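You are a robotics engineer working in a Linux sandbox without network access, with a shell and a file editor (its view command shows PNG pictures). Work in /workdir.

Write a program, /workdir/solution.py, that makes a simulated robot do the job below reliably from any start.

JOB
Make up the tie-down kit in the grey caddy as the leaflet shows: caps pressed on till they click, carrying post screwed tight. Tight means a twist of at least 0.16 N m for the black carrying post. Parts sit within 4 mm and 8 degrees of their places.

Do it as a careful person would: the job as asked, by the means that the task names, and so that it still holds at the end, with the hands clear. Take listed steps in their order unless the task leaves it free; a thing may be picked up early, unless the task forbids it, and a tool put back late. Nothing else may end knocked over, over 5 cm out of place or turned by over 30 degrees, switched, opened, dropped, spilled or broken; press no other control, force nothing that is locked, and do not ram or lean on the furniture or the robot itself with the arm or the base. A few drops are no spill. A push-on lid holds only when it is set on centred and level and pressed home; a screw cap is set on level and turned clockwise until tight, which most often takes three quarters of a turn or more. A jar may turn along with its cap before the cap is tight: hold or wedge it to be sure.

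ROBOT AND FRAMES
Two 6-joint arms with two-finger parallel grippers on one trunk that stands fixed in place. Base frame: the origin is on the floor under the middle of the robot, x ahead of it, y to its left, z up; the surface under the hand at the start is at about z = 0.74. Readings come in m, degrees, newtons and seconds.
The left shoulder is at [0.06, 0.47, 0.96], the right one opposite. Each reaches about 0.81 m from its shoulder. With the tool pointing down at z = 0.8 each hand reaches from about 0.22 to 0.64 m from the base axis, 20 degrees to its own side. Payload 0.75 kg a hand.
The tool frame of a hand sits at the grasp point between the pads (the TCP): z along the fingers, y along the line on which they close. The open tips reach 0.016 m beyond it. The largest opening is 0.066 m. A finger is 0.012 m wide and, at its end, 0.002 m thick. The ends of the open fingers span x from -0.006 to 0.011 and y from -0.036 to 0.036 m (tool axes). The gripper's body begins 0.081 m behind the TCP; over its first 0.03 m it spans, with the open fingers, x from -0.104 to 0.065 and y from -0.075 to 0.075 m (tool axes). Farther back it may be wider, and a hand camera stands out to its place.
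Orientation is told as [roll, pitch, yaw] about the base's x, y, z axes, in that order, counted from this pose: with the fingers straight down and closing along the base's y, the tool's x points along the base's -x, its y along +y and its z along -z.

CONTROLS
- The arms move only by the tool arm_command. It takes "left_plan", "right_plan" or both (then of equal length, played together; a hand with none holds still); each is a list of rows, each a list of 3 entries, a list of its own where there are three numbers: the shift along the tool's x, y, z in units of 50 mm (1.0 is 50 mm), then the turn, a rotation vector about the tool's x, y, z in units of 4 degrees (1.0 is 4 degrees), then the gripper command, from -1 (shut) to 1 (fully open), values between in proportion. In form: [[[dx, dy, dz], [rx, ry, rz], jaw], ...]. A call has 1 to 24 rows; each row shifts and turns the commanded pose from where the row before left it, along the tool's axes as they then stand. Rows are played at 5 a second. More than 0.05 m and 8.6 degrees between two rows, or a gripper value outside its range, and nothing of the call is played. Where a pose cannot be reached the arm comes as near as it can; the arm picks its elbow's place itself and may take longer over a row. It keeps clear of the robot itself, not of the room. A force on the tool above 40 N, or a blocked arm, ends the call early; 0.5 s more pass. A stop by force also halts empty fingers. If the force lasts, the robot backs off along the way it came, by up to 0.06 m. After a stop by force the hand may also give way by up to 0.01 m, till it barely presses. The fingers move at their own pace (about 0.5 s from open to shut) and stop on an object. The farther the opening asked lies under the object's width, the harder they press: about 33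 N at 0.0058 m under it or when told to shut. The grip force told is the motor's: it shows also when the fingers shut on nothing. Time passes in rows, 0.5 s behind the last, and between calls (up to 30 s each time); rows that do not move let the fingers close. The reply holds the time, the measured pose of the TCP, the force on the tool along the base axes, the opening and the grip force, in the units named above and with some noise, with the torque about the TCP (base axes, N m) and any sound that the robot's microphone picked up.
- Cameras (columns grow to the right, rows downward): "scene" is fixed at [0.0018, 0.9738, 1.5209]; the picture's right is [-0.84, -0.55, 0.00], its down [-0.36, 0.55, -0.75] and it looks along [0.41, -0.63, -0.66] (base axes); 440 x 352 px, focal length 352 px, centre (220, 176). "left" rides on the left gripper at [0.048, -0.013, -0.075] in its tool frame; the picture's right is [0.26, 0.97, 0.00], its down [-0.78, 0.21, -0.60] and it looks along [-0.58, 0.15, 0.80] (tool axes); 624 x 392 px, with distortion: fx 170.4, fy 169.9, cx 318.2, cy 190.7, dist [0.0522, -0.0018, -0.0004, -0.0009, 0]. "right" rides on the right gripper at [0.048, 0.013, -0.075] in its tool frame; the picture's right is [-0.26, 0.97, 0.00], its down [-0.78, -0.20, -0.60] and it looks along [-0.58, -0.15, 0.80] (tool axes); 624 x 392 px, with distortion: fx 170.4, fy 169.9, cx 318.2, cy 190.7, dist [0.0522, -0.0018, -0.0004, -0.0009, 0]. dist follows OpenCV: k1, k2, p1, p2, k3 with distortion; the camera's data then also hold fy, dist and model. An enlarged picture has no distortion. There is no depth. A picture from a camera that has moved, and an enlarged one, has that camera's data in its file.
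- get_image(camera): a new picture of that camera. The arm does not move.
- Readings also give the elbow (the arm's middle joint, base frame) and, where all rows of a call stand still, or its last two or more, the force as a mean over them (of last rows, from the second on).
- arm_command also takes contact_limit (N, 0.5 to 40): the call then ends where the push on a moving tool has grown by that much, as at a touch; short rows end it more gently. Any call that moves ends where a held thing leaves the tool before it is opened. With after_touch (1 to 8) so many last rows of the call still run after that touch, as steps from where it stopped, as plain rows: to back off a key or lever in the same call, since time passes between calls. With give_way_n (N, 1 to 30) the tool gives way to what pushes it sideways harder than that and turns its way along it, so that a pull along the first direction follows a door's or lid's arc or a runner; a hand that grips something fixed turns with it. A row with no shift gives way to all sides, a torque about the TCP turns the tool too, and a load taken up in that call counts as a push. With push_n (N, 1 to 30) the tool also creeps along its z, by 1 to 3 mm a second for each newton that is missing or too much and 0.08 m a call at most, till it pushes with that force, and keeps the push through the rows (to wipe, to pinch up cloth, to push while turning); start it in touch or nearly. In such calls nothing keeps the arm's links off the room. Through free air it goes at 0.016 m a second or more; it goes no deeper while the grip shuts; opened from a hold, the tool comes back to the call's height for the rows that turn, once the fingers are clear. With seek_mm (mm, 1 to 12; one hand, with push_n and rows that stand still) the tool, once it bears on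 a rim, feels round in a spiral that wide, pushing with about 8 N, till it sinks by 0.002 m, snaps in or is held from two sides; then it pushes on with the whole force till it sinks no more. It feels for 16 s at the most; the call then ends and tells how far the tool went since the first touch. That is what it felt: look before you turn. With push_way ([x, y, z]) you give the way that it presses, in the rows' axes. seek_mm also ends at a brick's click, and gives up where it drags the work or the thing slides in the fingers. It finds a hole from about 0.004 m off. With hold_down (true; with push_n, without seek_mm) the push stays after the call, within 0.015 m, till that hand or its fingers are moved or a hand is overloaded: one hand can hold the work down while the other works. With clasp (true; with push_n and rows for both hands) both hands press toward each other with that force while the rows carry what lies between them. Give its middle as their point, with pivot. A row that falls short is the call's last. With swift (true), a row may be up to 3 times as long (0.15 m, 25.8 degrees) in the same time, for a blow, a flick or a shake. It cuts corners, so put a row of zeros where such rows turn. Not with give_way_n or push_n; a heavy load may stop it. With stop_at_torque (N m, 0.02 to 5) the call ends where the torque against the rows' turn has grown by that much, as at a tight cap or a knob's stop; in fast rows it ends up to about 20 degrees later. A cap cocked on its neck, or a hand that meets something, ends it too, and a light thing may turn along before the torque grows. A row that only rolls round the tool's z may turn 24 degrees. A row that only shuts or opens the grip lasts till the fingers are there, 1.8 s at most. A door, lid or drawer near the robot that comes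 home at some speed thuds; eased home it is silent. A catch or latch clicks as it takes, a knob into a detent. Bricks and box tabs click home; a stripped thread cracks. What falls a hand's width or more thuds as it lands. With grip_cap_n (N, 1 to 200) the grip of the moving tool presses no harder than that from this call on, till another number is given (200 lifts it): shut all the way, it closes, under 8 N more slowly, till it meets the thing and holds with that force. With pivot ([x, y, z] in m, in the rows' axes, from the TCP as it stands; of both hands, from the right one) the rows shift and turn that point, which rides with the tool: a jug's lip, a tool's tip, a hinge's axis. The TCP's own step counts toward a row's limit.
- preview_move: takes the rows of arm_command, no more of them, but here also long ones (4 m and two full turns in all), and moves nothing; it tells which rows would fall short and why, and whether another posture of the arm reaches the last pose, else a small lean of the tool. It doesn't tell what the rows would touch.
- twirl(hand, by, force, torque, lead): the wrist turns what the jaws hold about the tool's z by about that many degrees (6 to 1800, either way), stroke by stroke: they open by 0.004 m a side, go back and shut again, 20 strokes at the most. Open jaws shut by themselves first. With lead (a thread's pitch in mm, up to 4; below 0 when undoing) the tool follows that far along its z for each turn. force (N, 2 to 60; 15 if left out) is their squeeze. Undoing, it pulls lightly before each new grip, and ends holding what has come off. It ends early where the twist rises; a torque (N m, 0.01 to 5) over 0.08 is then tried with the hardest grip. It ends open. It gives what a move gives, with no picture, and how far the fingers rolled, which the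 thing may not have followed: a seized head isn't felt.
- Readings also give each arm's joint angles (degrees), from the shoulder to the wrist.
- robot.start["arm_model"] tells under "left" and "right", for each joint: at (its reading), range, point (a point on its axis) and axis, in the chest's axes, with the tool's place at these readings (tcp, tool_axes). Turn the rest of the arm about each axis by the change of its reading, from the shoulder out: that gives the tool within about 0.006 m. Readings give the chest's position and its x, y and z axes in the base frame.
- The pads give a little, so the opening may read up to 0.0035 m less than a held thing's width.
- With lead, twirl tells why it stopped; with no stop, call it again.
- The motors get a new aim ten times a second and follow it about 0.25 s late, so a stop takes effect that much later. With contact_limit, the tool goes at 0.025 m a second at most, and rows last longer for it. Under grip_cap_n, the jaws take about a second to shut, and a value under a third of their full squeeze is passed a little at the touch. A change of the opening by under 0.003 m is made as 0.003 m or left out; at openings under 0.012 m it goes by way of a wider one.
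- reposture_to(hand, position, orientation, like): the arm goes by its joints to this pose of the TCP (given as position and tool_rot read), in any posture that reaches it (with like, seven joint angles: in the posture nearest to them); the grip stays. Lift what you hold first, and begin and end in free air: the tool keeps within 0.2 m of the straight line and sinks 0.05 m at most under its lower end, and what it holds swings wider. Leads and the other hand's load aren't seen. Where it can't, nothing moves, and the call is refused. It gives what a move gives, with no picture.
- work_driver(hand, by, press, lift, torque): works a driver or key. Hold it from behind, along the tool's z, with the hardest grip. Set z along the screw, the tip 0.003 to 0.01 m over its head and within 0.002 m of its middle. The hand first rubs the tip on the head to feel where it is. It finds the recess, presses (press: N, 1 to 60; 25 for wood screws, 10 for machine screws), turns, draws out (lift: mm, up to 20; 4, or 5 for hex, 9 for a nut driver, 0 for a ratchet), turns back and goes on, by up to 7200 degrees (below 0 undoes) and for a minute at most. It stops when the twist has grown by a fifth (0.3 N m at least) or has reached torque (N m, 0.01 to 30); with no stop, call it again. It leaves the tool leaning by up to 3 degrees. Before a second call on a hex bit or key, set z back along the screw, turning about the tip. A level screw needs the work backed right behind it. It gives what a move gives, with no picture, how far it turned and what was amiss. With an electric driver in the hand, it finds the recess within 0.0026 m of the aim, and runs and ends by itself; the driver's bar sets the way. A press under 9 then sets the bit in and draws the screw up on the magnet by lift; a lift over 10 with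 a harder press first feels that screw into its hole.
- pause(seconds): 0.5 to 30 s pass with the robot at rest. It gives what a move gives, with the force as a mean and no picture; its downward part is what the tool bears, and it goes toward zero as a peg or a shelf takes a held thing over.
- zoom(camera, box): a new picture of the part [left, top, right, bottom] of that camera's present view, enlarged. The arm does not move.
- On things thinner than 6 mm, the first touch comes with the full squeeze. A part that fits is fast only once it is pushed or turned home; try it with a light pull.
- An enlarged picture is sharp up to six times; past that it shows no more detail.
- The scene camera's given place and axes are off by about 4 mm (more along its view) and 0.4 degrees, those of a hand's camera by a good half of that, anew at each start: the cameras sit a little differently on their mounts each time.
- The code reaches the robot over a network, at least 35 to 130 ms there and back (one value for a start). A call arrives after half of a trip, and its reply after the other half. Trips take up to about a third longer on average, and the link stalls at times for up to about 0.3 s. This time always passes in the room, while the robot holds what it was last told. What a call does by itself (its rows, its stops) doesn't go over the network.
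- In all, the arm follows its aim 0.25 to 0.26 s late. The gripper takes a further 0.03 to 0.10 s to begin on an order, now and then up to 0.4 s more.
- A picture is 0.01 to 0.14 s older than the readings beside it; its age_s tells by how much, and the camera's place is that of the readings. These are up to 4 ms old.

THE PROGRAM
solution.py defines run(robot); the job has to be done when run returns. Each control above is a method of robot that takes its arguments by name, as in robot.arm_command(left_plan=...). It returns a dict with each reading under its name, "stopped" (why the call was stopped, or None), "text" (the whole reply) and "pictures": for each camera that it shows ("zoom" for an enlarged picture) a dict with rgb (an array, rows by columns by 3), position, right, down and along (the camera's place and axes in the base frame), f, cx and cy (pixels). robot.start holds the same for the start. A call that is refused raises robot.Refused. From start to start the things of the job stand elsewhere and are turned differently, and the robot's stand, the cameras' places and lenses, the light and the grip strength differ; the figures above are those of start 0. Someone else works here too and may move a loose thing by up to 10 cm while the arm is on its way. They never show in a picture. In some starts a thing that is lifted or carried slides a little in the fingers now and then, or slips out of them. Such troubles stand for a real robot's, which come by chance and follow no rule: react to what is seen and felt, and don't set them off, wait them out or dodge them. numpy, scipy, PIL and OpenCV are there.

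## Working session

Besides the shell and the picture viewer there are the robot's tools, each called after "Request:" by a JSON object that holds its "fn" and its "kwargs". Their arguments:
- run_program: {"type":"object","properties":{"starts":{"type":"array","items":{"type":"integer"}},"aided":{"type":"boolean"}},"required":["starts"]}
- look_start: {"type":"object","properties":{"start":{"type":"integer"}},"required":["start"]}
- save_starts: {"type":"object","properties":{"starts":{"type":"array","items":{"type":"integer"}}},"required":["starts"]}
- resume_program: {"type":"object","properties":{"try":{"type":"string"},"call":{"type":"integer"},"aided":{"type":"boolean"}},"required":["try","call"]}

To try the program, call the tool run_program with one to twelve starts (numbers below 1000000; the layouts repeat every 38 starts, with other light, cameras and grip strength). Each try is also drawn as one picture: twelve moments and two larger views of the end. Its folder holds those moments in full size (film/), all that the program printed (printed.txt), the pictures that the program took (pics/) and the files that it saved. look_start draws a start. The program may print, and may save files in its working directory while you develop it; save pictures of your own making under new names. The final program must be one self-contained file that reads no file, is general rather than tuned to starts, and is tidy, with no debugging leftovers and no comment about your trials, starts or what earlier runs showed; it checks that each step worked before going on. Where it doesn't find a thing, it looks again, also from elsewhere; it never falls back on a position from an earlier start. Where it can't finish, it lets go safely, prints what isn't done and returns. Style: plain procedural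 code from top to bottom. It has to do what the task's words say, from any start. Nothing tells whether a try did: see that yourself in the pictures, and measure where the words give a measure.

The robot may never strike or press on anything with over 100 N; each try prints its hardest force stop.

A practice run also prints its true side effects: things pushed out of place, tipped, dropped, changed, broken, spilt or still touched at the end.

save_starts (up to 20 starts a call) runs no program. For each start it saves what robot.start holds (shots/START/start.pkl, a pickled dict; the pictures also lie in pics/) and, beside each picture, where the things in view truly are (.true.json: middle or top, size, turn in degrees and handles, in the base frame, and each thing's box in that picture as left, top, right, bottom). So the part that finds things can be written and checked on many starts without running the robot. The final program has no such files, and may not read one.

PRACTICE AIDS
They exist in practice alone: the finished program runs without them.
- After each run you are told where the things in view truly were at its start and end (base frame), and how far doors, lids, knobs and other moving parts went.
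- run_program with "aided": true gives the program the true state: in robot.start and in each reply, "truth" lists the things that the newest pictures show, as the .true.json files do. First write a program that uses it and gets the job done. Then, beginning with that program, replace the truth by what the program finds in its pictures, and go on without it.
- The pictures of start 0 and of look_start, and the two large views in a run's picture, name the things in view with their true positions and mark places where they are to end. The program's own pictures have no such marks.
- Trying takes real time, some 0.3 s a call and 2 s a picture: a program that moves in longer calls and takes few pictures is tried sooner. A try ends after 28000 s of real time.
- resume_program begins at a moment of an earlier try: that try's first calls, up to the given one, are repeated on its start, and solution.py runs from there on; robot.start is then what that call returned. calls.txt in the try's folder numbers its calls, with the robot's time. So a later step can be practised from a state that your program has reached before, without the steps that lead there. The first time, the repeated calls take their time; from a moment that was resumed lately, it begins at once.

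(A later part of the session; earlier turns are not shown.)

```bash
cd /workdir && cat src/50_see.py
```

```text
# ---------------------------------------------------------------- pictures, the caddy and the arms' errors

GRID = 0.004
ORIGIN = np.array([0.0, -0.8])
PLACES = np.stack(np.meshgrid(np.arange(250), np.arange(500), indexing="ij"), -1) * GRID + ORIGIN
ERROR_SPREAD = np.r_[np.array([2, 2, 3]) * MM, np.array([0.5, 1, 1, 2, 2, 4]) * DEG, spread(1.5, 0.8)]
SLOTS = {"left": np.r_[0:15, 30:33], "right": np.r_[15:33]}

loose = []
seated = []


def given_pose(pic):
    T = shift(*pic["position"])
    T[:3, :3] = Rotation.from_matrix(np.stack([pic["right"], pic["down"], pic["along"]], 1)).as_matrix()
    return T


def look(hand, point=None, zoom=1.0):
    """A picture without distortion from a hand's camera, enlarged round a point of the room."""
    arm = arms[hand]
    half = np.array(arm["lens"]["rgb"].shape[1::-1]) / 2
    middle = half
    if point is not None:
        X = apply(inv(tool(hand) @ arm["mount"]), np.asarray(point))
        middle = pixels(arm["lens"], X * [1, 1, 1 / (1 + 0.05 * (X[0] ** 2 + X[1] ** 2) / X[2] ** 2)])
    middle = np.clip(middle, half / zoom, 2 * half - half / zoom)
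    box = [int(round(v)) for v in np.r_[middle - half / zoom, middle + half / zoom]]
    pic = dict(cell["robot"].zoom(camera=hand, box=box)["pictures"]["zoom"], hand=hand, gap=arm["gap"], load=arm["load"])
    pic["q"] = arm["q"] = backward(hand, given_pose(pic) @ inv(arm["given mount"]))
    pic["smooth"] = cv2.GaussianBlur(pic["rgb"].astype(np.float32), (0, 0), 0.7)
    return pic


def camera(pic):
    return true_tool(pic["hand"], pic["q"]) @ arms[pic["hand"]]["mount"]


def hidden(pic, things=(), with_load=True):
    """What the hand's fingers and their load hide, and these things, each given as (kind, pose in the room)."""
    hand, view = inv(arms[pic["hand"]]["mount"]), inv(camera(pic))
    mask = paint(pic, blank(pic), finger_solids(pic["gap"]), hand)
    if with_load and pic["load"]:
        paint(pic, mask, SOLIDS[pic["load"]["kind"]], hand @ pic["load"]["held"])
    for kind, pose in things:
        paint(pic, mask, SOLIDS[kind], view @ pose)
    return grown(mask, 2 + int(pic["f"] / 130))


def screened(pic, kind, T):
    """What the fingers and the things on the map of heights hide of a part at the pose T (camera frame)."""
    C, mask = camera(pic), blank(pic)
    points, u, _ = edges(pic, PATTERNS[kind], T, mask)
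    X = apply(C @ T, points)[:, None]
    sight = X + (C[:3, 3] - X) * np.linspace(0.03, 0.8, 80)[:, None]
    behind = (sight[..., 2] - TABLE < height_at("heights", sight) - 2 * MM).any(1)
    mask[tuple(np.round(u[behind, ::-1]).astype(int).T)] = 1
    return grown(mask, 7) | hidden(pic, with_load=False)


def in_caddy(caddy):
    return [(kind, caddy @ seat) for kind, seat in seated]


def colours(pic):
    """Masks of the mat and of what may be each kind of part, by their colours against the mat's."""
    if "colours" not in pic:
        r, g, b = np.moveaxis(np.log((pic["smooth"] + 8) / (arms[pic["hand"]]["mat"] + 8)), -1, 0)
        red, blue = r - g, b - g
        mat = (np.abs(red) < 0.1) & (np.abs(blue) < 0.1) & (g > -0.75)
        plain = ~mat & (np.abs(red - 0.15) < 0.25) & (np.abs(blue - 0.1) < 0.25)
        dark, orange = plain & (g < -0.55), blue < 0.1 - 0.25 * red
        pic["colours"] = {"mat": mat, "buckle": plain, "guard": dark, "post": dark, "lever": plain & (g < -0.35),
                          "black": plain & (g < -1.15), "guard top": plain & (red > 0.13), "blue": blue > 0.42,
                          "hook": (red > 0.5) & ~orange, "cap": (red > 0.55) & orange,
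                          "yellow": (red > 0.15) & (red <= 0.55) & (blue < -0.4)}
    return pic["colours"]


def mat_colour(pics):
    rgb = np.vstack([pic["smooth"][::3, ::3].reshape(-1, 3) for pic in pics])
    return np.median(rgb[(rgb[:, 1] > 1.1 * rgb[:, 0]) & (rgb[:, 1] > 1.03 * rgb[:, 2]) & (rgb[:, 1] > 50)], 0)


def lifted(pic, mask, points):
    """A picture's mask at points of the room; 0 outside the view."""
    X = apply(inv(camera(pic)), points)
    u = np.clip(pixels(pic, X), -10, 2000).astype(np.float32)
    return cv2.remap(mask.astype(np.float32), u[..., 0], u[..., 1], cv2.INTER_LINEAR) * (X[..., 2] > 0.01)


def on_table(pic, u, height=0.0):
    C = camera(pic)
    ray = rays(pic, np.asarray(u, float)) @ C[:3, :3].T
    return C[:3, 3] + ray * (TABLE + height - C[2, 3]) / np.minimum(ray[..., 2:], -0.01)


def mat_votes(pics):
    """For each place of the table's plane: how many pictures show it, and how many show bare mat there."""
    points = np.dstack([PLACES, np.full(PLACES.shape[:2], TABLE)])
    shown, bare = np.zeros((2,) + PLACES.shape[:2], np.float32)
    for pic in pics:
        clear = hidden(pic) == 0
        shown += lifted(pic, clear, points)
        bare += lifted(pic, clear & colours(pic)["mat"], points)
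    return shown, bare


def calibrate_fingers(pics):
    """Moves the camera's place on its hand to where the open fingertips show in these pictures."""
    arm = arms[pics[0]["hand"]]
    given, fits = inv(arm["given mount"]), []
    shifts = grid(1.2 * MM, *[(np.eye(3)[axis], -mm * MM, mm * MM) for axis, mm in enumerate((8, 8, 16))])
    for pic in pics:
        T = scan(pic, "finger", [given], shifts, blank(pic), 3.0)[0]
        cover = grown(paint(pic, blank(pic), finger_solids(OPEN)[2:], T), int(pic["f"] / 12))
        fits.append(fit(pic, "finger", T, cover, spread(4, 0.05), (12, 8, 5, 3, 2)))
    best = max(found for _, found, _ in fits)
    arm["mount"][:3, 3] = np.median([inv(T)[:3, 3] for T, found, _ in fits if found >= 0.85 * best], 0)


def caddy_pose():
    x, y, yaw = cell["state"][30:]
    return flat(x, y, TABLE, yaw)


def over_caddy(place, margin=0.0):
    return (np.abs(apply(inv(caddy_pose()), place)[..., :2]) < np.array([0.16, 0.1]) + margin).all(-1)


def doubt_caddy(mm, degrees):
    cell["covariance"][30:, 30:] += np.diag([mm * MM, mm * MM, degrees * DEG]) ** 2


def expected_caddy(pic, x):
    """The caddy in the camera's frame for a guess of this arm's errors and of the caddy's place, and its slopes."""
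    def pose(v):
        return inv(true_tool(pic["hand"], pic["q"], v[:15]) @ arms[pic["hand"]]["mount"]) @ flat(v[15], v[16], TABLE, v[17])
    T = pose(x)
    return T, np.array([offset(T, pose(x + step)) for step in np.eye(18) * 1e-5]).T / 1e-5


def learn(pic, T, info):
    """A Kalman step on the arms' errors and the caddy's place. A sighting that doesn't agree is turned down."""
    slots, start, P = SLOTS[pic["hand"]], cell["state"], cell["covariance"]
    noise = adjoint(inv(T)) * spread(0.6, 0.2)
    noise = noise @ noise.T + 2 * inv(info + np.diag(spread(50, 10) ** -2))
    x = start
    for _ in range(3):
        expected, H = expected_caddy(pic, x[slots])
        miss = offset(expected, T) + H @ (x - start)[slots]
        S = H @ P[np.ix_(slots, slots)] @ H.T + noise
        gain = P[:, slots] @ H.T @ inv(S)
        x = start + gain @ miss
    if miss @ inv(S) @ miss > 40:
        return False
    cell["state"][:], cell["covariance"] = x, P - gain @ S @ gain.T
    return True


def sight_caddy(pic, pose, rough, things=()):
    """Fits the caddy near a pose of the room; returns it in the camera's frame, the share found and the information."""
    view = inv(camera(pic))
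    cover = hidden(pic, in_caddy(pose) + list(things))
    about_lens = shift(*inv(view @ pose)[:3, 3])
    if not rough:
        sigma = np.r_[4 * MM, 4 * MM, 1.2 * MM, 0.35 * DEG, 0.35 * DEG, 1.5 * DEG]
        return fit(pic, "caddy", view @ pose, cover, sigma, (10, 6, 4, 2.5, 2), about_lens)
    poses = [view @ pose @ spin(2, turn * DEG) for turn in range(-8, 9, 2)]
    shifts = grid(1.5 * norm((view @ pose)[:3, 3]) / pic["f"], *[(view[:3, axis], -0.035, 0.035) for axis in (0, 1)])
    T = scan(pic, "caddy", poses, shifts, cover, 1.5)[0]
    return fit(pic, "caddy", T, cover, spread(20, 4), (12, 8, 6, 4, 2.5, 2))


def share_in_view(pic, caddy):
    """The share of the caddy that a picture shows from high enough above."""
    points = apply(caddy, CADDY_POINTS)
    sight = camera(pic)[:3, 3] - points
    return (lifted(pic, hidden(pic) == 0, points[None]) * (sight[:, 2] > 0.42 * norm(sight, axis=1))).mean()


def right_way_round(pic, T):
    """By how much the ribs and pegs fit a picture better with the caddy at T (camera frame) than turned about."""
    pattern = [], marks(1.5, RIBS_AND_PEGS)
    found = [fit(pic, "caddy", pose, hidden(pic), spread(1, 0.3), (3, 2), pattern=pattern)[1] for pose in (T, T @ spin(2, np.pi))]
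    return found[0] - found[1]


def locate_caddy(pics):
    """Searches wide pictures for a patch of the caddy's size with mat round it, and fits the caddy there."""
    shown, bare = mat_votes(pics)
    filled = (shown - 2 * bare) / (shown + 0.2)
    best = (-np.inf,)
    for yaw in cell["state"][32] + np.arange(-88, 92, 4) * DEG:
        spots = np.abs((np.indices((111, 111)).transpose(1, 2, 0) - 55) * GRID @ spin(2, yaw)[:2, :2])
        beyond = (spots - [0.162, 0.102]).max(2)
        inside, rim = (beyond < 0) & (beyond > -0.04), (beyond > 0.006) & (beyond < 0.03)
        scores = cv2.filter2D(filled, -1, (inside / inside.sum() - rim / rim.sum()).astype(np.float32),
                              borderType=cv2.BORDER_CONSTANT)
        best = max(best, (scores.max(), *PLACES.reshape(-1, 2)[scores.argmax()], yaw))
    _, x, y, yaw = best
    pose = flat(x, y, TABLE, yaw)
    views = sorted(pics, key=lambda pic: -share_in_view(pic, pose))[:4]
    sightings = [(pic, *sight_caddy(pic, pose, True)) for pic in views if share_in_view(pic, pose) > 0.35]
    if not seated and sum(right_way_round(pic, T) for pic, T, _, _ in sightings) < 0:
        yaw += np.pi
        sightings = [(pic, *sight_caddy(pic, flat(x, y, TABLE, yaw), True)) for pic, _, _, _ in sightings]
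    enough = max([0.45] + [found - 0.2 for _, _, found, _ in sightings])
    good = [sighting for sighting in sightings if sighting[2] > enough]
    if good:
        cell["state"][30:] = x, y, yaw
        doubt_caddy(40, 10)
    return any([learn(pic, T, info) for pic, T, _, info in good])


# ---------------------------------------------------------------- loose parts

def centre(kind, pose):
    return apply(pose, MIDDLES[kind])


def grounded(kind, pose):
    """A pose shifted so that the part's middle is over the origin and its lowest point at z = 0."""
    return shift(*-centre(kind, pose)[:2], -apply(pose, POINTS[kind])[:, 2].min()) @ pose


@cache
def lying(kind):
    """The poses in which a part may stand ready on a floor."""
    return [grounded(kind, spin(2, yaw * DEG) @ rest) for rest in RESTS[kind]
            for yaw in range(0, 180 if kind == "buckle" else 360, 360 if kind in ROUND + ("post",) and rest[2, 2] > 0.9 else 10)]


@cache
def tumbled(kind):
    """Poses turned every way, about 15 degrees apart; guards and coils are the same upside down."""
    return [grounded(kind, spin(2, yaw * DEG) @ spin(0, lean * DEG) @ spin(2, 2 * np.pi * way / ways))
            for lean in range(0, 91 if kind in ("guard", "blue", "yellow") else 181, 15) for yaw in range(0, 360, 15)
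            for ways in [1 if kind in ROUND + ("post",) else round(23 * np.sin(lean * DEG)) + 1] for way in range(ways)]


def lean_of(kind, poses):
    """The angle by which a part is tipped from the way it should lie."""
    lean = np.arccos(np.clip(poses[..., 2, 2], -1, 1))
    if kind == "post":
        return np.minimum(lean, np.abs(lean - np.pi / 2))
    return np.minimum(lean, np.pi - lean) if kind in ("guard", "blue", "yellow") else lean


def set_aside_known(pic, stray=None):
    """Marks what the fingers and the caddy hide as no evidence. The kind of a stray may lie in the caddy or on its like."""
    things = in_caddy(caddy_pose())
    if stray:
        things = [(kind, pose) for kind, pose in things if alike(kind, stray)] + [("fittings", caddy_pose())] * (stray in PLAIN)
    pic.update(clear=hidden(pic, things + [("caddy", caddy_pose())] * (not stray)) == 0, shared=0.4 * bool(stray))


def alike(kind, other):
    return kind == other or kind in PLAIN and other in PLAIN


def match(pic, place, kind, poses, reach=20):
    """Lays a part's outline, for each of these poses on the table under a place, best on the colours near that place.

    Returns the scores, and for each pose the line of sight on which the place would then lie.
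    """
    C = camera(pic)
    ahead = (place - C[:3, 3]) / norm(place - C[:3, 3])
    V = C @ nudge(np.r_[0, 0, 0, Rotation.align_vectors([C[:3, :3].T @ ahead], [[0, 0, 1]])[0].as_rotvec()])
    narrow = {"f": norm(place - C[:3, 3]) / (1.5 * MM), "cx": 45, "cy": 45}
    points = apply(V, rays(narrow, np.indices((90 + 2 * reach,) * 2)[::-1].transpose(1, 2, 0) - reach))
    kind = "lever" if kind == "buckle" and over_caddy(place, 0.02) else kind
    own = lifted(pic, colours(pic)[kind] * np.maximum(pic["clear"], pic["shared"]), points)
    beside = lifted(pic, colours(pic)[kind] & pic["clear"], points)
    if kind in PLAIN and not over_caddy(place, 0.02):
        beside = lifted(pic, ~colours(pic)["mat"] & pic["clear"], points)
    if kind == "buckle":
        own = own - 0.4 * lifted(pic, colours(pic)["black"] & pic["clear"], points)
    scores, sights = [], []
    for pose in poses:
        body = paint(narrow, np.zeros((90, 90), np.uint8), SOLIDS[kind], inv(V) @ shift(*place[:2], TABLE) @ pose)
        rim = grown(body, 4) - grown(body, 1)
        fits = (cv2.matchTemplate(own, body / np.float32(body.sum() + 1e-6), cv2.TM_CCORR)
                - cv2.matchTemplate(beside, rim / np.float32(rim.sum() + 1e-6), cv2.TM_CCORR))
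        scores.append(fits.max())
        sights.append(np.unravel_index(fits.argmax(), fits.shape)[::-1])
    return np.array(scores), rays(narrow, np.array(sights) - reach + 44.5) @ V[:3, :3].T


def recognise(pic, place, kinds, poses=None, reach=20):
    """The best score, kind and pose for what lies near a place of the table."""
    lens, found = camera(pic)[:3, 3], []
    for kind in kinds:
        scores, sights = match(pic, place, kind, poses or lying(kind), reach)
        best = scores.argmax()
        x, y, _ = lens + sights[best] * (place[2] - lens[2]) / sights[best, 2]
        found.append((scores[best], kind, shift(x, y, TABLE) @ (poses or lying(kind))[best]))
    return max(found, key=lambda result: result[0])


def recheck(pic, part, reach):
    """Matches a part again as it lies; returns the score and the pose."""
    place = centre(part["kind"], part["pose"])
    return recognise(pic, place, [part["kind"]], [shift(*-place[:2], -TABLE) @ part["pose"]], reach)[::2]


def grain(pic, place):
    """The size of a pixel at a place."""
    sight = place - camera(pic)[:3, 3]
    depth = max(sight @ camera(pic)[:3, 2], 0.01)
    return depth / pic["f"] * np.sqrt(depth / norm(sight))


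def patches(pic, kind, known):
    """The places on the table of patches in a kind's colour that the known parts don't explain."""
    rest = colours(pic)[kind] & pic["clear"] & (hidden(pic, [(part["kind"], part["pose"]) for part in known]) == 0)
    rest = cv2.morphologyEx(rest.astype(np.uint8), cv2.MORPH_OPEN, np.ones((2, 2), np.uint8))
    found = [(stats[4], on_table(pic, middle, 0.012)) for stats, middle in zip(*cv2.connectedComponentsWithStats(rest)[2:])]
    return [place for area, place in found[1:]
            if 2e-4 < area * grain(pic, place) ** 2 < 8e-3 and grain(pic, place) < 0.003 and map_value("table", place)]


def gap_between(part, other):
    return norm(centre(part["kind"], part["pose"]) - centre(other["kind"], other["pose"]))


def parts_in(pic):
    """The loose parts that a picture seems to show on the table."""
    found = []
    for kinds in (["hook"], ["blue"], ["yellow"], ["cap"], PLAIN, PLAIN):
        for place in patches(pic, kinds[0], found):
            score, kind, pose = recognise(pic, place, kinds)
            part = {"kind": kind, "pose": pose, "score": score, "stray": False}
            if score > 0.5 and all(gap_between(part, other) > 0.02 for other in found):
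                found.append(part)
    return found


def misses(kind, place):
    """The poses near a place in which a part of this kind was reached for in vain."""
    return [part["pose"] for part in cell["misses"] if part["kind"] == kind and norm(centre(kind, part["pose"]) - place) < 0.03]


def support(part, pics):
    """How well the pictures that show a part's place agree with it, the nearer ones first."""
    place, weights, scores = centre(part["kind"], part["pose"]), [0.02], [part["score"]]
    for pic in pics:
        shown = lifted(pic, pic["clear"], apply(part["pose"], POINTS[part["kind"]])[None]).mean()
        if shown > 0.85 and grain(pic, place) < 0.003:
            weights.append((0.3 / norm(place - camera(pic)[:3, 3])) ** 4)
            scores.append(recheck(pic, part, 7)[0])
    return np.average(scores, weights=weights) * 0.8 ** len(misses(part["kind"], place))


def overlap(part, other):
    """Whether two parts of much the same colour can't both be where they seem to be."""
    if not alike(part["kind"], other["kind"]):
        return False
    hulls = [cv2.convexHull(apply(p["pose"], POINTS[p["kind"]])[:, :2].astype(np.float32) / MM) for p in (part, other)]
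    shared = cv2.intersectConvexConvex(*hulls)[0] / min(map(cv2.contourArea, hulls))
    return shared > 0.3 or gap_between(part, other) < 0.04


def missing(kind):
    """How many parts of a kind are neither in the caddy, nor in a hand, nor known to lie somewhere."""
    known = [part["kind"] for part in loose] + [arms[hand]["load"]["kind"] for hand in HANDS if arms[hand]["load"]]
    return sum(wanted == kind for wanted, _ in SEATS[len(seated):]) - known.count(kind)


def forget(part):
    loose[:] = [other for other in loose if other is not part]


def note_parts(pics):
    """Renews the list of loose parts with what these pictures show; it holds no more of a kind than the kit needs."""
    for pic in pics:
        set_aside_known(pic)
    candidates = [part for pic in pics for part in parts_in(pic)] + loose
    for part in candidates:
        part["score"] = support(part, pics)
    loose.clear()
    for part in sorted(candidates, key=lambda part: -part["score"]):
        if part["score"] > 0.35 and missing(part["kind"]) > 0 and not any(overlap(part, other) for other in loose):
            loose.append(part)


def tumbled_at(pics, place, kind, before):
    """The score and the pose of a part that lies any way up near a place; before is its pose when last seen."""
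    poses = np.array(tumbled(kind))
    axes, propped = poses[:, :3, 2], over_caddy(place, 0.035) or any(apart(shift(*place), part["pose"]) < 0.06 for part in loose)
    prior = 0.02 * axes @ before[:3, 2] - 3 * placed(poses, MIDDLES[kind][None])[:, 0, 2]
    prior -= prior.max() + 0.12 * (np.abs(np.abs(axes[:, 2]) - 0.5) < 0.49) * (not propped)
    prior -= 0.06 * sum(np.abs(axes @ pose[:3, 2]) > 0.9 for pose in misses(kind, place))
    likely = np.argsort(-match(pics[0], place, kind, poses)[0] - prior)[:250]
    scores, sights = map(np.array, zip(*[match(pic, place, kind, poses[likely]) for pic in pics]))
    best = (scores.mean(0) + prior[likely]).argmax()
    across = [np.eye(3) - np.outer(sight, sight) / (sight @ sight) for sight in sights[:, best]]
    lenses = [camera(pic)[:3, 3] for pic in pics]
    meet = np.linalg.solve(sum(across) + 0.001 * np.eye(3), sum(map(np.dot, across, lenses)) + 0.001 * place)
    floor = FLOOR * MM * over_caddy(meet, -0.005)
    height = meet[2] - place[2] if meet[2] - place[2] > floor + 6 * MM else floor
    scatter = max(norm(A @ (meet - lens)) for A, lens in zip(across, lenses))
    return scores[:, best].mean() - 10 * scatter, shift(*meet[:2], TABLE + height) @ poses[likely[best]]


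def find_stray(pics, kind, before):
    """Searches for a part that may have fallen, also in the caddy, and adds it to the loose parts."""
    found, tried = [], []
    for pic in pics:
        set_aside_known(pic, kind)
    places = [place for pic in pics for place in patches(pic, "lever" if kind == "buckle" else kind, loose)]
    for place in sorted(places, key=lambda place: norm(place - before[:3, 3])):
        views = [pic for pic in pics if lifted(pic, hidden(pic) == 0, place + ring(0, 0, 0, 15)[None]).mean() > 0.8]
        if len(tried) < 5 and len(views) > 1 and all(norm(place - other) > 0.03 for other in tried):
            tried.append(place)
            score, pose = tumbled_at(sorted(views, key=lambda pic: grain(pic, place))[:3], place, kind, before)
            score -= 0.15 * (not map_value("was bare", centre(kind, pose)))
            ready = np.sin(lean_of(kind, pose)) < 0.3 and not over_caddy(centre(kind, pose), 0.012)
            part = {"kind": kind, "pose": laid_flat(kind, pose) if ready else pose, "score": score, "stray": not ready}
            if score > 0.45 and all(gap_between(part, other) > 0.02 for other in loose if alike(kind, other["kind"])):
                found.append(part)
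    if found and missing(kind) > 0:
        loose.append(max(found, key=lambda part: part["score"]))


def slot_ahead(pic, T):
    """Above 0 where a buckle fitted at T lies the right way round: its slot's end differs in colour from the lever."""
    ends = []
    for y in (0, 15, -15):
        points = np.array([[(x, y + along, 12) for x in range(-8, 9, 2)] for along in range(-4, 5)]) * MM
        r, g, b = np.log(sample(pic["smooth"], pixels(pic, apply(T, points))).reshape(-1, 3).T + 8)
        ends.append(np.stack([3 * (r - g), 3 * (b - g), g], 1))
    lever = np.median(ends[0], 0)
    return norm(ends[1] - lever, axis=1).mean() - norm(ends[2] - lever, axis=1).mean()


def fit_buckle(pic, near, cover, sigma):
    """Fits a buckle on the mat, turned any way, by its outline, its bright bars and its dark lever."""
    shifts, fits = grid(1.5 * MM, *[(near[:3, axis], -0.012, 0.012) for axis in (0, 1)]), []
    for start in scan(pic, "buckle top", near @ spin(2, np.arange(0, 360, 10) * DEG), shifts, cover, 2.0)[:4]:
        for way in fit(pic, "buckle top", start, cover, sigma, (6, 4, 2.5))[0] @ spin(2, np.array([0, np.pi])):
            T, found, _ = fit(pic, "buckle", way, cover, sigma / [2, 2, 1, 1, 1, 2], (4, 2.5, 2))
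            others = sum(fit(pic, kind, T, cover, spread(0.7, 0.5), (3, 2))[1] for kind in ("buckle top", "lever"))
            fits.append((found + others + 0.3 * slot_ahead(pic, T), T, found))
    return max(fits, key=lambda result: result[0])[1:]


def laid_flat(kind, pose):
    """The nearest pose in which the part rests on the table."""
    rest = max(RESTS[kind], key=lambda rest: rest[2, :3] @ pose[2, :3])
    turn = (pose @ inv(rest))[:2, :2]
    level = flat(0, 0, TABLE, np.arctan2(turn[1, 0] - turn[0, 1], turn[0, 0] + turn[1, 1])) @ rest
    return shift(*(centre(kind, pose) - centre(kind, level))[:2], 0) @ level


def shows_underside(pic, kind, T):
    """Whether a cap fitted at T shows its hole, or a buckle a bright plate instead of its dark lever."""
    spots = {"cap": (ring(0, 0, 14.5, 2, 8), ring(0, 0, 14.5, 9, 16)),
             "buckle": (ring(0, -3, 12.5, 6, 12), np.vstack([rect(0, 0, 13.7, 15.1, y) for y in (3, 9, 15)]))}[kind]
    inner, outer = (np.median(sample(pic["smooth"], pixels(pic, apply(T, points))[None]).sum(-1)) for points in spots)
    return (inner < 0.72 * outer) == (kind == "cap")


def inspect(hand, part):
    """A loose part's pose as this hand finds it in a close picture; None if it isn't where it was."""
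    pic = look(hand, centre(part["kind"], part["pose"]), 1.9)
    set_aside_known(pic, part["stray"] and part["kind"])
    if part["stray"]:
        score, part["pose"] = recheck(pic, part, 10)
        return part["pose"] if score > 0.35 else None
    kind = "guard top" if part["kind"] == "guard" else part["kind"]
    poses = lying(part["kind"]) + [grounded(kind, pose @ FLIPS[kind]) for pose in lying("hook") if kind == "hook"]
    place = centre(kind, part["pose"])
    score, _, pose = recognise(pic, place, [kind], poses)
    if score > 0.2 and norm(centre(kind, pose) - place) > 0.02:
        place = centre(kind, pose)
        score, _, pose = recognise(pic, place, [kind], poses)
    if score < 0.35 or kind == "buckle" and score < recognise(pic, place, PLAIN)[0] - 0.08:
        return None
    view, cover = inv(camera(pic)), hidden(pic)
    sigma = np.r_[5 * MM, 5 * MM, 1.5 * MM, 0.5 * DEG, 0.5 * DEG, 8 * DEG]
    if kind == "buckle":
        T, found = fit_buckle(pic, view @ pose, cover, sigma)
    else:
        fits = [fit(pic, kind, view @ start, cover, sigma, (10, 7, 4, 2.5, 2), inv(start) @ shift(*centre(kind, start)))
                for start in pose @ spin(2, np.array([0, 15, 30] if kind == "post" else [0]) * DEG)]
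        T, found, _ = max(fits, key=lambda result: result[1])
    if kind in ("buckle", "cap") and kind in cell["fallen"] and score > 0.55 and shows_underside(pic, kind, T):
        T, found = T @ FLIPS[kind], max(found, score)
    pose = camera(pic) @ T
    stray = pose[2, 2] < -0.5
    part.update(pose=pose if stray else laid_flat(kind, pose), score=max(score, found), stray=stray)
    above = (centre(kind, pose) - centre(kind, part["pose"]))[2]
    enough = {"cap": 0.5, "post": 0.55, "guard top": 0.15}.get(kind, 0.25)
    return raised(part["pose"], above) if found > enough and score + found > 0.9 else None


def map_value(name, points):
    index = np.clip(np.round((points[..., :2] - ORIGIN) / GRID).astype(int), 0, np.array(PLACES.shape[:2]) - 1)
    return cell[name][index[..., 0], index[..., 1]]


def map_table(pics):
    """The table is the hull of the bare mat; what stands on it, or beyond it, is in the hands' way."""
    bare = cv2.morphologyEx((mat_votes(pics)[1] > 0.8).astype(np.uint8), cv2.MORPH_OPEN, np.ones((3, 3), np.uint8))
    _, labels, stats, _ = cv2.connectedComponentsWithStats(bare)
    cell["bare"] = (stats[labels, 4] > 300) & (labels > 0)
    hull = cv2.convexHull(cv2.findNonZero(cell["bare"].astype(np.uint8)))
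    cell["table"] = cv2.fillConvexPoly(np.zeros_like(bare), hull, 1)
```

```bash
cd /workdir && cat src/60_plan.py src/70_do.py
```

```text
# ---------------------------------------------------------------- room for the hands, and the choice of grasps

PINCH = np.array([3, 0, 12]) * MM
TIP = np.array([[-4, 0, 16], [10, 0, 16]]) * MM
TILTS = (0, 10, 20, 28, 35, 42, 49, 56)
STEEP = TILTS[3:]
BLOCKED = 100.0


def grasps(x, y, z, toe, yaws, width, cost=0.0, tilts=TILTS, final=True):
    """Ways to pinch a point of a part, with the fingertips no lower than toe; the tool leans about the closing line.

    A grasp that isn't final only serves to bring the part to a better place on the table.
    """
    found = []
    for yaw in yaws:
        for tilt in sorted({sign * tilt for tilt in tilts for sign in (-1, 1)}):
            G = flat(x * MM, y * MM, z * MM, yaw * DEG) @ spin(1, tilt * DEG) @ DOWN @ shift(*-PINCH)
            G = raised(G, max(0, toe * MM - apply(G, TIP)[:, 2].min()))
            found.append({"pose": G, "width": width * MM, "cost": cost, "final": final, "play": (2.5 if width < 10 else 4.5) * MM})
    return found


GRASPS = {
    "buckle": (grasps(0, 11, 7, 2.5, (90, -90), 34) + grasps(0, -5, 7, 2.5, (90, -90), 34, 1.0)
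               + grasps(12, 0, 6, 2, (0, 180), 46, 2.0) + grasps(-12, 0, 6, 2, (0, 180), 46, 2.0)
               + grasps(0, 0, 7, 2.5, (65, 115, -65, -115), 38, 8.0, STEEP, False)),
    "hook": (grasps(-5, -4.2, 4, 0.7, (-28, 152), 8) + grasps(-11, -1, 4, 0.7, (-28, 152), 8, 0.1)
             + grasps(25.5, 0, 4, 0.7, (0, 180, 18, 198), 44, 1.2) + grasps(-34, 0, 4, 0.7, (15, 195, 45, 225), 28, 7.0)
             + [grasp for a in (-20, 10, 35) for grasp in grasps(25.5 + 18 * np.cos(a * DEG), 18 * np.sin(a * DEG), 4, 0.7,
                                                                 (a + 90, a - 90), 8.5, 3.0, STEEP, False)]),
    "blue": grasps(0, 0, 11, 5, (0,), 54),
    "yellow": grasps(0, 0, 11, 5, (0,), 54),
    "cap": grasps(0, 0, 7, 2.5, (0,), 30),
    "guard": (grasps(-4, 19, 33, 26, (180,), 4) + grasps(19, -4, 33, 26, (-90,), 4)
              + grasps(-4, 19, 33, 26, (0,), 4, 1.2) + grasps(19, -4, 33, 26, (90,), 4, 1.2)
              + grasps(-4, 19, 33, 26, (155, 205, 25, -25), 6, 8.0, STEEP, False)
              + grasps(19, -4, 33, 26, (-65, -115, 65, 115), 6, 8.0, STEEP, False)),
    "post": (grasps(-3, 0, 87, 0, (0,), 39.5, 0.0, (0,))
             + grasps(0, 0, 90, 0, (0,), 39.5, 0.0, (20, 30, 38, 45, 52, 60, 75, 90, 105, 120, 135), False)),
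    "caddy": [grasp for side in (-1, 1) for along in np.linspace(-1, 1, 9)
              for grasp in grasps(105 * along, 98 * side, 18, 11, (0, 180), 4, 0.0, TILTS[:5])
              + grasps(158 * side, 48 * along, 18, 11, (90, -90), 4, 0.0, TILTS[:5])],
}
TURNS = {kind: spin(2, np.arange(0, 360, 15 if kind in ROUND + ("post",) else 360) * DEG) for kind in GRASPS}


def wide_gap(width):
    return np.minimum(OPEN, width + 13 * MM)


def easy_gap(width):
    return np.maximum(width + 5 * MM, 14 * MM)


def hand_outline():
    """Points on the underside of a shut hand, in the tool frame, and which way each moves as the fingers open."""
    fingers = [(x, side * y, 16 - back, side)
               for back in (0, 4, 8, 13, 19, 26, 34, 43, 58, 84) for side in (-1, 1)
               for x in np.linspace(max(-22, -4 - 0.31 * back), min(27, 10 + 0.25 * back), 4)
               for y in (min(0.09 * back, 5), min(27, 2 + 0.43 * back))]
    body = [(x, y, z, 0) for x0, x1, half, z in ((-22, 22, 75, -81), (35, 65, 28, -74), (-104, -40, 36, -100), (-104, -104, 36, -150))
            for x in np.linspace(x0, x1, 5) for y in np.linspace(-half, half, half // 6)]
    points = np.unique(np.array(fingers + body), axis=0)
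    return points[:, :3] * MM, points[:, 3:] * [0, 0.5, 0]


HAND_POINTS, OPENING = hand_outline()
BODY = HAND_POINTS[:, 2] < -0.05

# Balls round the hand and the wrist (x, y, z, radius), with the margin that the robot keeps to itself.
BALLS = np.array([(x, side * y, z, r) for side in (-1, 1) for x, y, z, r in (
    (2, 33, 10, 21), (0, 31, -29, 41), (0, 40, -85, 53), (60, 14, -88, 22), (-104, 17, -115, 25), (0, 10, -145, 50), (0, 0, -195, 52))]) * MM


def off_robot(poses):
    """By how much a hand in each of these poses keeps clear of the arms' base plate and of their feet."""
    x, y, z = np.moveaxis(placed(poses, BALLS[:, :3]), -1, 0)
    plate = norm(np.maximum([x - 0.165, z - 0.83], 0), axis=0)
    feet = norm(np.maximum([x - 0.152, np.abs(np.abs(y) - 0.47) - 0.07, z - 0.92], 0), axis=0)
    return (np.minimum(plate, feet) - BALLS[:, 3]).min(-1)


def draw_heights(skip=None):
    """Maps, to the millimetre, how high the known things stand, and how deep each place lies in unknown ground."""
    caddy = caddy_pose()
    pieces = [(apply(pose, solid), 1) for kind, pose in [("caddy", caddy)] + in_caddy(caddy) for solid in SOLIDS[kind]]
    pieces += [(apply(part["pose"], POINTS[part["kind"]]), 7) for part in loose if part is not skip]
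    heights = np.zeros((1000, 2000), np.float32)
    for points, margin in sorted(pieces, key=lambda piece: piece[0][:, 2].max()):
        hull = cv2.convexHull(np.round((points[:, :2] - ORIGIN) / MM)[:, ::-1].astype(np.int32))
        cv2.fillConvexPoly(heights, hull, points[:, 2].max() - TABLE)
        cv2.polylines(heights, [hull], True, points[:, 2].max() - TABLE, margin)
    heights[:168] = 0.09
    cell["heights"] = heights
    cell["near"] = cv2.dilate(heights, cv2.getStructuringElement(cv2.MORPH_ELLIPSE, (9, 9)))
    cell["unknown"] = cv2.distanceTransform((~cell["bare"]).astype(np.uint8), cv2.DIST_L2, 3) * GRID
    unseen = np.kron(cell["unknown"] > 0.01, np.ones((4, 4), np.float32))
    cell["around"] = cv2.dilate(np.maximum(heights, 0.05 * unseen), np.ones((37, 37), np.uint8))


def height_at(name, points):
    index = np.clip(np.round((points[..., :2] - ORIGIN) / MM).astype(int), 0, [999, 1999])
    return cell[name][index[..., 0], index[..., 1]]


def overhang(X):
    """A cost for reaching over ground that was never seen bare; the robot's own side of the table is known."""
    depth = map_value("unknown", X) * (X[..., 0] > 0.24)
    slack = np.clip((X[..., 2] - TABLE - 0.07) * 0.3, 0, None) + 0.005
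    return (np.clip(depth - slack, 0, None).max(-1) / 0.02) ** 1.5


def nearness(X):
    """A cost for a hand whose outline X comes near things; BLOCKED where it would touch them."""
    over = X[..., 2] - TABLE - BODY * 0.006
    return (BLOCKED * (over < height_at("heights", X) - 0.0005).any(-1)
            + np.minimum((over < height_at("near", X) - 0.003).sum(-1) * 0.2, 1.5)
            + 0.5 * (over < height_at("around", X) + 0.005)[:, BODY].any(-1) + overhang(X))


def costs(hand, poses, gap):
    """How awkward it is to have the tool in each of these poses, with the fingers so far apart."""
    ok = (np.abs(poses[..., 2, 1]) < 0.12) & (poses[..., 2, 2] < -0.25)
    q = joints_for(hand, poses[ok])
    room = np.minimum(leeway(q), leeway(joints_for(hand, raised(poses[ok], 0.04))))
    ok[ok] = room > 0
    q, room, poses, gaps = q[room > 0], room[room > 0], poses[ok], np.broadcast_to(gap, ok.shape)[ok]
    near = [nearness(placed(poses[n:n + 300], HAND_POINTS + OPENING * gaps[n:n + 300, None, None]))
            for n in range(0, len(poses) + 1, 300)]
    clear = np.minimum(off_robot(poses), off_robot(lookout(poses)))
    result = np.full(ok.shape, BLOCKED)
    result[ok] = (np.concatenate(near) + (np.arccos(np.clip(-poses[:, 2, 2], -1, 1)) / (35 * DEG)) ** 2
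                  + np.where(clear < 0, BLOCKED, np.clip(2 - clear / 0.008, 0, None))
                  + np.clip(1 - room / (20 * DEG), 0, 1) ** 2 * 1.5 + 0.05 * q[:, 5] ** 2)
    return result


def can_be_at(hand, T):
    """Whether the arm reaches a pose about, with the hand's body clear of the table, the things and the robot."""
    body = apply(T, HAND_POINTS[BODY])
    clear = off_robot(T) > -3 * MM and (body[:, 2] - TABLE > height_at("heights", body) + 3 * MM).all()
    return clear and leeway(joints_for(hand, T)) > -2.5 * DEG


def lookout(tools):
    """Where a hand looks from before it grasps."""
    return raised(tools @ shift(0, 0, -0.03), 0.018)


def poised(hand, tools):
    """Whether the hand stands about at the lookout of each of these grasps."""
    D = inv(tool(hand)) @ lookout(tools)
    return (norm(D[..., :3, 3], axis=-1) < 0.025) & (np.trace(D, axis1=-2, axis2=-1) > 2 + 2 * np.cos(25 * DEG))


def grasp_costs(kind, poses, gap, detour=0.0):
    """The costs by pose of the part, hand, grasp and turn of a round part; detour is that of a hand that isn't poised."""
    held, width, cost = (np.array([[grasp[key]] for grasp in GRASPS[kind]]) for key in ("pose", "width", "cost"))
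    tools = np.array(poses)[:, None, None] @ TURNS[kind] @ held
    return np.stack([costs(hand, tools, gap(width)) + cost / 2 + detour * ~poised(hand, tools) for hand in HANDS], 1)


def chosen(kind, cost):
    """The hand and the grasp for the least of the costs by hand, grasp and turn."""
    h, g, t = np.unravel_index(cost.argmin(), cost.shape)
    return HANDS[h], dict(GRASPS[kind][g], pose=TURNS[kind][t] @ GRASPS[kind][g]["pose"])


def free_spots():
    """Bare places of the table where a part may be set down in between: in the reach of both hands, and of each alone."""
    taken = ~cell["bare"] | (cell["near"][::4, ::4] > 0)
    room = cv2.distanceTransform((~taken).astype(np.uint8), cv2.DIST_L2, 5) * GRID
    free, spots = (room > 0.052) & (PLACES[..., 0] < 0.62), []
    for near in [(0.3, 0.0)] * 9 + [(0.4, 0.45), (0.4, 0.2), (0.4, -0.25)] * 3:
        if free.any():
            worth = np.minimum(room, 0.085) - 0.15 * norm(PLACES - near, axis=2) + free
            spots.append(PLACES.reshape(-1, 2)[worth.argmax()])
            free &= norm(PLACES - spots[-1], axis=2) > 0.05 + 0.15 * abs(spots[-1][1])
    return spots


def best_stop(kind, holds, near):
    """Lays a part on the bare table as upright as may be. Each way to hold it is a cost, a hand and a grasp.

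    Returns the best way with its whole cost, and the part's pose on the table.
    """
    tilts = np.arange(-72, 73, 3) * DEG
    tools = spin(1, tilts) @ DOWN
    lowest, ways = placed(tools, HAND_POINTS)[..., 2].min(1), []
    for cost, hand, grasp in holds:
        poses = tools @ inv(grasp["pose"])
        lean = lean_of(kind, poses) / DEG
        guess = cost + np.where(lean < TIPPING[kind], lean / 8, 14 + lean / 10)
        for n in np.flatnonzero(placed(poses, POINTS[kind])[..., 2].min(1) < lowest + 2 * MM):
            ways.append((guess[n] + (tilts[n] / (35 * DEG)) ** 2, guess[n], hand, grasp, poses[n]))
    turns = np.array([flat(x, y, TABLE, yaw) for x, y in free_spots() for yaw in np.arange(0, 360, 30) * DEG])
    best = (BLOCKED, HANDS[0], None, None)
    for _, cost, hand, grasp, pose in sorted(ways, key=lambda way: way[0])[:60 * bool(len(turns))]:
        stops = turns @ grounded(kind, pose)
        total = cost + costs(hand, raised(stops @ grasp["pose"], 2 * MM), easy_gap(grasp["width"]))
        total += 3 * norm(stops[:, :2, 3] - near[:2], axis=1)
        if total.min() < best[0]:
            best = (total.min(), hand, grasp, stops[total.argmin()])
    return best


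def plan_rescue(part, detour):
    """As plan, for a part that lies tipped, in the caddy or far off: it is pinched across any line that is about level."""
    kind, pose = part["kind"], part["pose"]
    slides = np.array([(0, 0, 0)] + [(-10, 0, -5), (10, 0, -5)] * (kind == "guard")) * MM
    lines = [(apply(turn @ grasp["pose"], PINCH + slide), (turn @ grasp["pose"])[:3, 1], grasp["width"], grasp["cost"] + slide.any())
             for grasp in GRASPS[kind] if grasp["pose"][2, 2] < -0.999 for turn in TURNS[kind][:12] for slide in slides]
    if kind != "post":
        lines += [(point * [1, 1, 0] + MIDDLES[kind] * [0, 0, 1], np.eye(3)[2], 2 * MIDDLES[kind][2], 2.0) for point, *_ in lines[:1]]
    floor, found = FLOOR * over_caddy(centre(kind, pose), -0.005), []
    for point, way, width, cost in lines:
        x, y, z = apply(raised(pose, -TABLE), point) / MM
        way = pose[:3, :3] @ way
        for skew in (0, -15, 15, -30, 30) * int(abs(way[2]) < 0.55):
            yaw = np.arctan2(way[1], way[0]) / DEG + skew
            found += grasps(x, y, z - 1, floor + 0.7, (yaw - 90, yaw + 90), width / MM + 3 + 10 * abs(way[2]) + abs(skew) / 10,
                            cost + 6 * abs(way[2]) + abs(skew) / 4, TILTS + (63,))
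    tools = raised(np.array([grasp["pose"] for grasp in found]).reshape(-1, 4, 4), TABLE)
    gaps = wide_gap(np.array([grasp["width"] for grasp in found]))
    holds = [(cost + grasp["cost"], hand, dict(grasp, pose=inv(pose) @ T, play=0.03)) for hand in HANDS
             for cost, grasp, T in zip(costs(hand, tools, gaps) + detour * ~poised(hand, tools), found, tools) if cost < BLOCKED]
    return best_stop(kind, sorted(holds, key=lambda hold: hold[0])[:300], pose[:3, 3])


def plan(part, seat, detour=0.0):
    """The next leg of a part's way to its seat: the cost of the whole way, the hand, the tool's pose on the part
    and the part's pose on the table at the end of this leg (None where it goes straight to its seat)."""
    kind = part["kind"]
    draw_heights(skip=part)
    if part["stray"]:
        return plan_rescue(part, detour)
    take = grasp_costs(kind, [part["pose"]], wide_gap, detour)[0]
    finish = grasp_costs(kind, [caddy_pose() @ seat], easy_gap)[0].min(-1)
    finish[:, [not grasp["final"] for grasp in GRASPS[kind]]] = BLOCKED
    onward, stop = finish, None
    if (take.min(-1) + finish).min() > 3:
        yaws = np.arange(0, 360, 360 if kind in ROUND else 20) * DEG
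        stops = [flat(x, y, TABLE, yaw) @ rest for x, y in free_spots() for rest in RESTS[kind]
                 for yaw in (yaws[:1] if kind == "post" and rest[2, 2] > 0.9 else yaws)]
        if stops:
            there = grasp_costs(kind, stops, wide_gap).min(-1)
            via = np.full_like(finish, BLOCKED)
            for _ in range(2):
                ways = there + (there + np.minimum(finish, via)).min((1, 2), keepdims=True) + 2.5
                via = ways.min(0)
            if (take.min(-1) + via).min() < (take.min(-1) + finish).min():
                onward, stop = via, ways.argmin(0)
    total = take + onward[..., None]
    if total.min() >= BLOCKED:
        return plan_rescue(part, detour)
    return total.min(), *chosen(kind, total), None if stop is None else stops[stop.flat[total.min(-1).argmin()]]

# ---------------------------------------------------------------- getting about and looking round

VIEWS = {"left": ((-20, 0.3, -15, 0), (10, 0.3, -15, 0), (10, 0.3, -15, 45), (10, 0.3, 0, 30), (0, 0.4, 10, 0),
                  (0, 0.55, 20, 0), (-15, 0.55, 20, 0), (-60, 0.55, 20, -90), (-45, 0.4, 10, 0)),
         "right": ((-20, 0.3, -15, 0), (-30, 0.3, -15, -45), (-45, 0.3, -15, -45), (-60, 0.5, 15, 45),
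                   (-50, 0.55, 20, 0), (-40, 0.5, 15, 45), (-35, 0.5, 15, 0))}


def posture(hand, outward, radius, tilt, turn=0, z=1.0):
    """A pose of the tool in its arm's plane; the angles are in degrees."""
    x, y, _ = shoulder(hand)
    return (flat(x, y, z, outward * SIDE[hand] * DEG) @ shift(radius, 0, 0)
            @ spin(1, -tilt * DEG) @ DOWN @ spin(2, turn * DEG))


def swing(hand, goal, gap=None):
    """Goes by the joints to a pose high above the table, from another one."""
    arms[hand]["parked"] = False
    follow(hand, sweep(hand, arms[hand]["q"], joints_for(hand, goal)), gap)


def routes(hand, start, goal):
    """Ways between two poses of the tool: by the joints, or turning about one axis either way round; also bent aside."""
    t = np.linspace(0, 1, 41)[:, None]
    a, b = (within_limits(joints_for(hand, T)) for T in (start, goal))
    ways = [true_tool(hand, a + (b - a) * t)]
    turn = Rotation.from_matrix(goal[:3, :3] @ start[:3, :3].T).as_rotvec()
    for whole in (turn, turn * (1 - 2 * np.pi / (norm(turn) + 1e-9))):
        ways.append(start + (goal - start) * t[..., None])
        ways[-1][:, :3, :3] = Rotation.from_rotvec(whole * t).as_matrix() @ start[:3, :3]
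    for aside in np.vstack([np.zeros(3), ring(0, 0, 0, 70, 8), ring(0, 0, 0, 140, 8)]):
        for way in ways:
            poses = way.copy()
            poses[:, :3, 3] += aside * np.sin(np.pi * t)
            yield poses


def travel(hand, goal, gap=None):
    """Takes the hand to a pose, over all that stands in the way. A load is carried slowly, level and low."""
    arm, start = arms[hand], tool(hand)
    load, points = arm["load"], HAND_POINTS + OPENING * max(arm["gap"], gap or 0)
    if load:
        points = np.vstack([points, apply(load["held"], POINTS[load["kind"]][::len(POINTS[load["kind"]]) // 40 + 1])])
    margin, step, slope = (0.014, 0.022, 1.0) if load else (0.03, 0.035, 0.6)
    best = (np.inf,)
    for poses in routes(hand, start, goal):
        X = placed(poses, points)
        lift = (TABLE + height_at("around", X) + margin - X[..., 2]).max(1)
        needed = poses[:, 2, 3] + (lift if load else np.maximum(lift, 0))
        needed[[0, -1]] = np.maximum(needed, poses[:, 2, 3])[[0, -1]]
        way = np.cumsum(np.r_[0, norm(np.diff(X[..., :2], axis=0), axis=2).mean(1)])
        poses[:, 2, 3] = (needed - slope * np.clip(np.abs(way - way[:, None]) - 0.01, 0, None)).max(1)
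        wanted = joints_for(hand, poses)
        q = within_limits(wanted)
        tools = true_tool(hand, q)
        X = placed(tools, points)
        rows = np.maximum(norm(np.diff(poses[:, :3, 3], axis=0), axis=1) / step, np.abs(np.diff(q, axis=0)).max(1) / (7.5 * DEG))
        risk = 1 + 8 * overhang(X)
        if load:
            carried = poses @ load["held"]
            risk += ((X[..., 2].min(1) - TABLE) / 0.03 + 1.5 * over_caddy(carried[:, :3, 3], 0.02)
                     + lean_of(load["kind"], carried) / (20 * DEG))
        grazes = (X[..., 2] - TABLE < height_at("around", X) + margin / 2).any(1) | (off_robot(tools) < 3 * MM)
        cost = rows @ risk[1:] + 500 * grazes.sum() + 300 * np.abs(q - wanted).max() + 1000 * (rows.max() > 4)
        if cost < best[0]:
            best = cost, poses, q, np.cumsum(np.r_[0, rows + 1e-6])
    _, poses, q, run = best
    across = list(np.stack([np.interp(eased(run[-1]) * run[-1], run, angles) for angles in q.T], 1))
    up, down = (line(hand, A, B, step) if norm(A - B) > 2 * MM else [] for A, B in ((start, poses[0]), (poses[-1], goal)))
    arm["parked"] = False
    follow(hand, up + across + down, gap)
    resync(hand, arm["aim"])


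def park(hand):
    if not arms[hand]["parked"]:
        (travel if "heights" in cell else swing)(hand, posture(hand, -5, 0.25, 0, 0, 1.03))
        arms[hand]["parked"] = True


def clear_way_for(hand):
    park(HANDS[1 - HANDS.index(hand)])


def look_round(hand):
    """Wide pictures from high above this hand's half of the table."""
    clear_way_for(hand)
    pics = []
    for view in VIEWS[hand]:
        (travel if "heights" in cell else swing)(hand, posture(hand, *view), OPEN)
        stay(hand)
        pics.append(look(hand))
        if "mat" not in arms[hand]:
            arms[hand]["tips"].append(look(hand, tool(hand)[:3, 3], 2.2))
    if "mat" not in arms[hand]:
        arms[hand]["mat"] = mat_colour(pics)
        calibrate_fingers(arms[hand]["tips"])
    return pics


def learn_from(pic):
    """Learns from a picture that should show the caddy; returns whether it shows that the caddy isn't there."""
    if share_in_view(pic, caddy_pose()) < 0.3:
        return False
    T, found, info = sight_caddy(pic, caddy_pose(), True)
    return not (found > 0.55 and learn(pic, T, info))


def calibrate(hand):
    """Looks at the caddy from postures like those of the work, to learn how far off this arm's readings are."""
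    clear_way_for(hand)
    for aside, short, tilt, turn in ((0, 0.1, 0, 0), (8, 0.04, 0, 60), (-8, 0.04, 0, -60), (0, 0.12, 30, 0), (0, 0.16, 15, 0)):
        middle = caddy_pose()[:3, 3]
        x, y = middle[:2] - shoulder(hand)[:2]
        outward = (np.arctan2(y, x) / DEG - aside) * SIDE[hand]
        radius = min(np.hypot(x, y) - short, 0.52 + 0.004 * tilt)
        goal = posture(hand, outward, radius, tilt, turn, np.clip(0.71 + 0.75 * (np.hypot(x, y) - radius), 0.88, 1.0))
        if costs(hand, goal[None], OPEN)[0] < 5:
            travel(hand, goal)
            stay(hand)
            if learn_from(look(hand, middle, 1.3)) and learn_from(look(hand)):
                find_caddy(hand)


def survey():
    """Finds the caddy, the loose parts and the bare table."""
    pics = look_round("right") + look_round("left")
    if not locate_caddy(pics):
        raise Trouble("the caddy wasn't found")
    for pic in pics:
        learn_from(pic)
    for hand in HANDS:
        if not arms[hand].get("calibrated"):
            map_table(pics)
            draw_heights()
            calibrate(hand)
            arms[hand]["calibrated"] = True
    map_table(pics)
    loose.clear()
    note_parts(pics)
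    for kind, pose in [("caddy", caddy_pose())] + [(part["kind"], part["pose"]) for part in loose]:
        clear_ground(kind, pose)
    cell["was bare"] = cell["bare"] | cell.get("was bare", False)
    return pics


def clear_ground(kind, pose):
    """Ground that a known thing covers or hides isn't unknown."""
    hull = cv2.convexHull(np.round((apply(pose, POINTS[kind])[:, :2] - ORIGIN) / GRID)[:, ::-1].astype(np.int32))
    cell["bare"] |= (grown(cv2.fillConvexPoly(np.zeros_like(cell["table"]), hull, 1), 5) & cell["table"]) > 0


def look_near(hand, place, count=3):
    """Wide pictures from above a place of the table: the clearest view first, and then from well apart."""
    clear_way_for(hand)
    arm = arms[hand]
    x, y = place[:2] - shoulder(hand)[:2]
    far = np.hypot(x, y)
    views = np.array([posture(hand, (np.arctan2(y, x) + aside / far) / DEG * SIDE[hand], np.clip(far - short, 0.22, 0.56),
                              np.clip((far - 0.45) * 100, 0, 25), turn, 0.92)
                      for short in (0.12, 0.04, -0.03, -0.09) for aside in (-0.07, 0, 0.07) for turn in (-45, 0, 45)])
    worth = -np.minimum(costs(hand, views, OPEN), 20) - 3 * norm(views[:, :2, 3] - place[:2], axis=1)
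    round_about = place + np.vstack([ring(0, 0, 0, r) for r in (10, 30, 60, 100)])[None]
    for n, q in enumerate(joints_for(hand, views)):
        view = dict(arm["lens"], hand=hand, q=q, gap=arm["gap"] if arm["load"] else OPEN, load=arm["load"])
        worth[n] += 8 * lifted(view, hidden(view) == 0, round_about).mean()
    pics = []
    for _ in range(count):
        view = views[worth.argmax()]
        travel(hand, view, None if arm["load"] else OPEN)
        stay(hand)
        pics.append(look(hand))
        worth -= 30 * np.clip(0.12 - norm(views[:, :2, 3] - view[:2, 3], axis=1), 0, None)
    return pics


def find_caddy(hand):
    """Finds the caddy again after it has been moved."""
    before = caddy_pose()
    if not locate_caddy(look_near(hand, before[:3, 3])):
        raise Trouble("the caddy wasn't found")
    clear_ground("caddy", caddy_pose())
    draw_heights()
```

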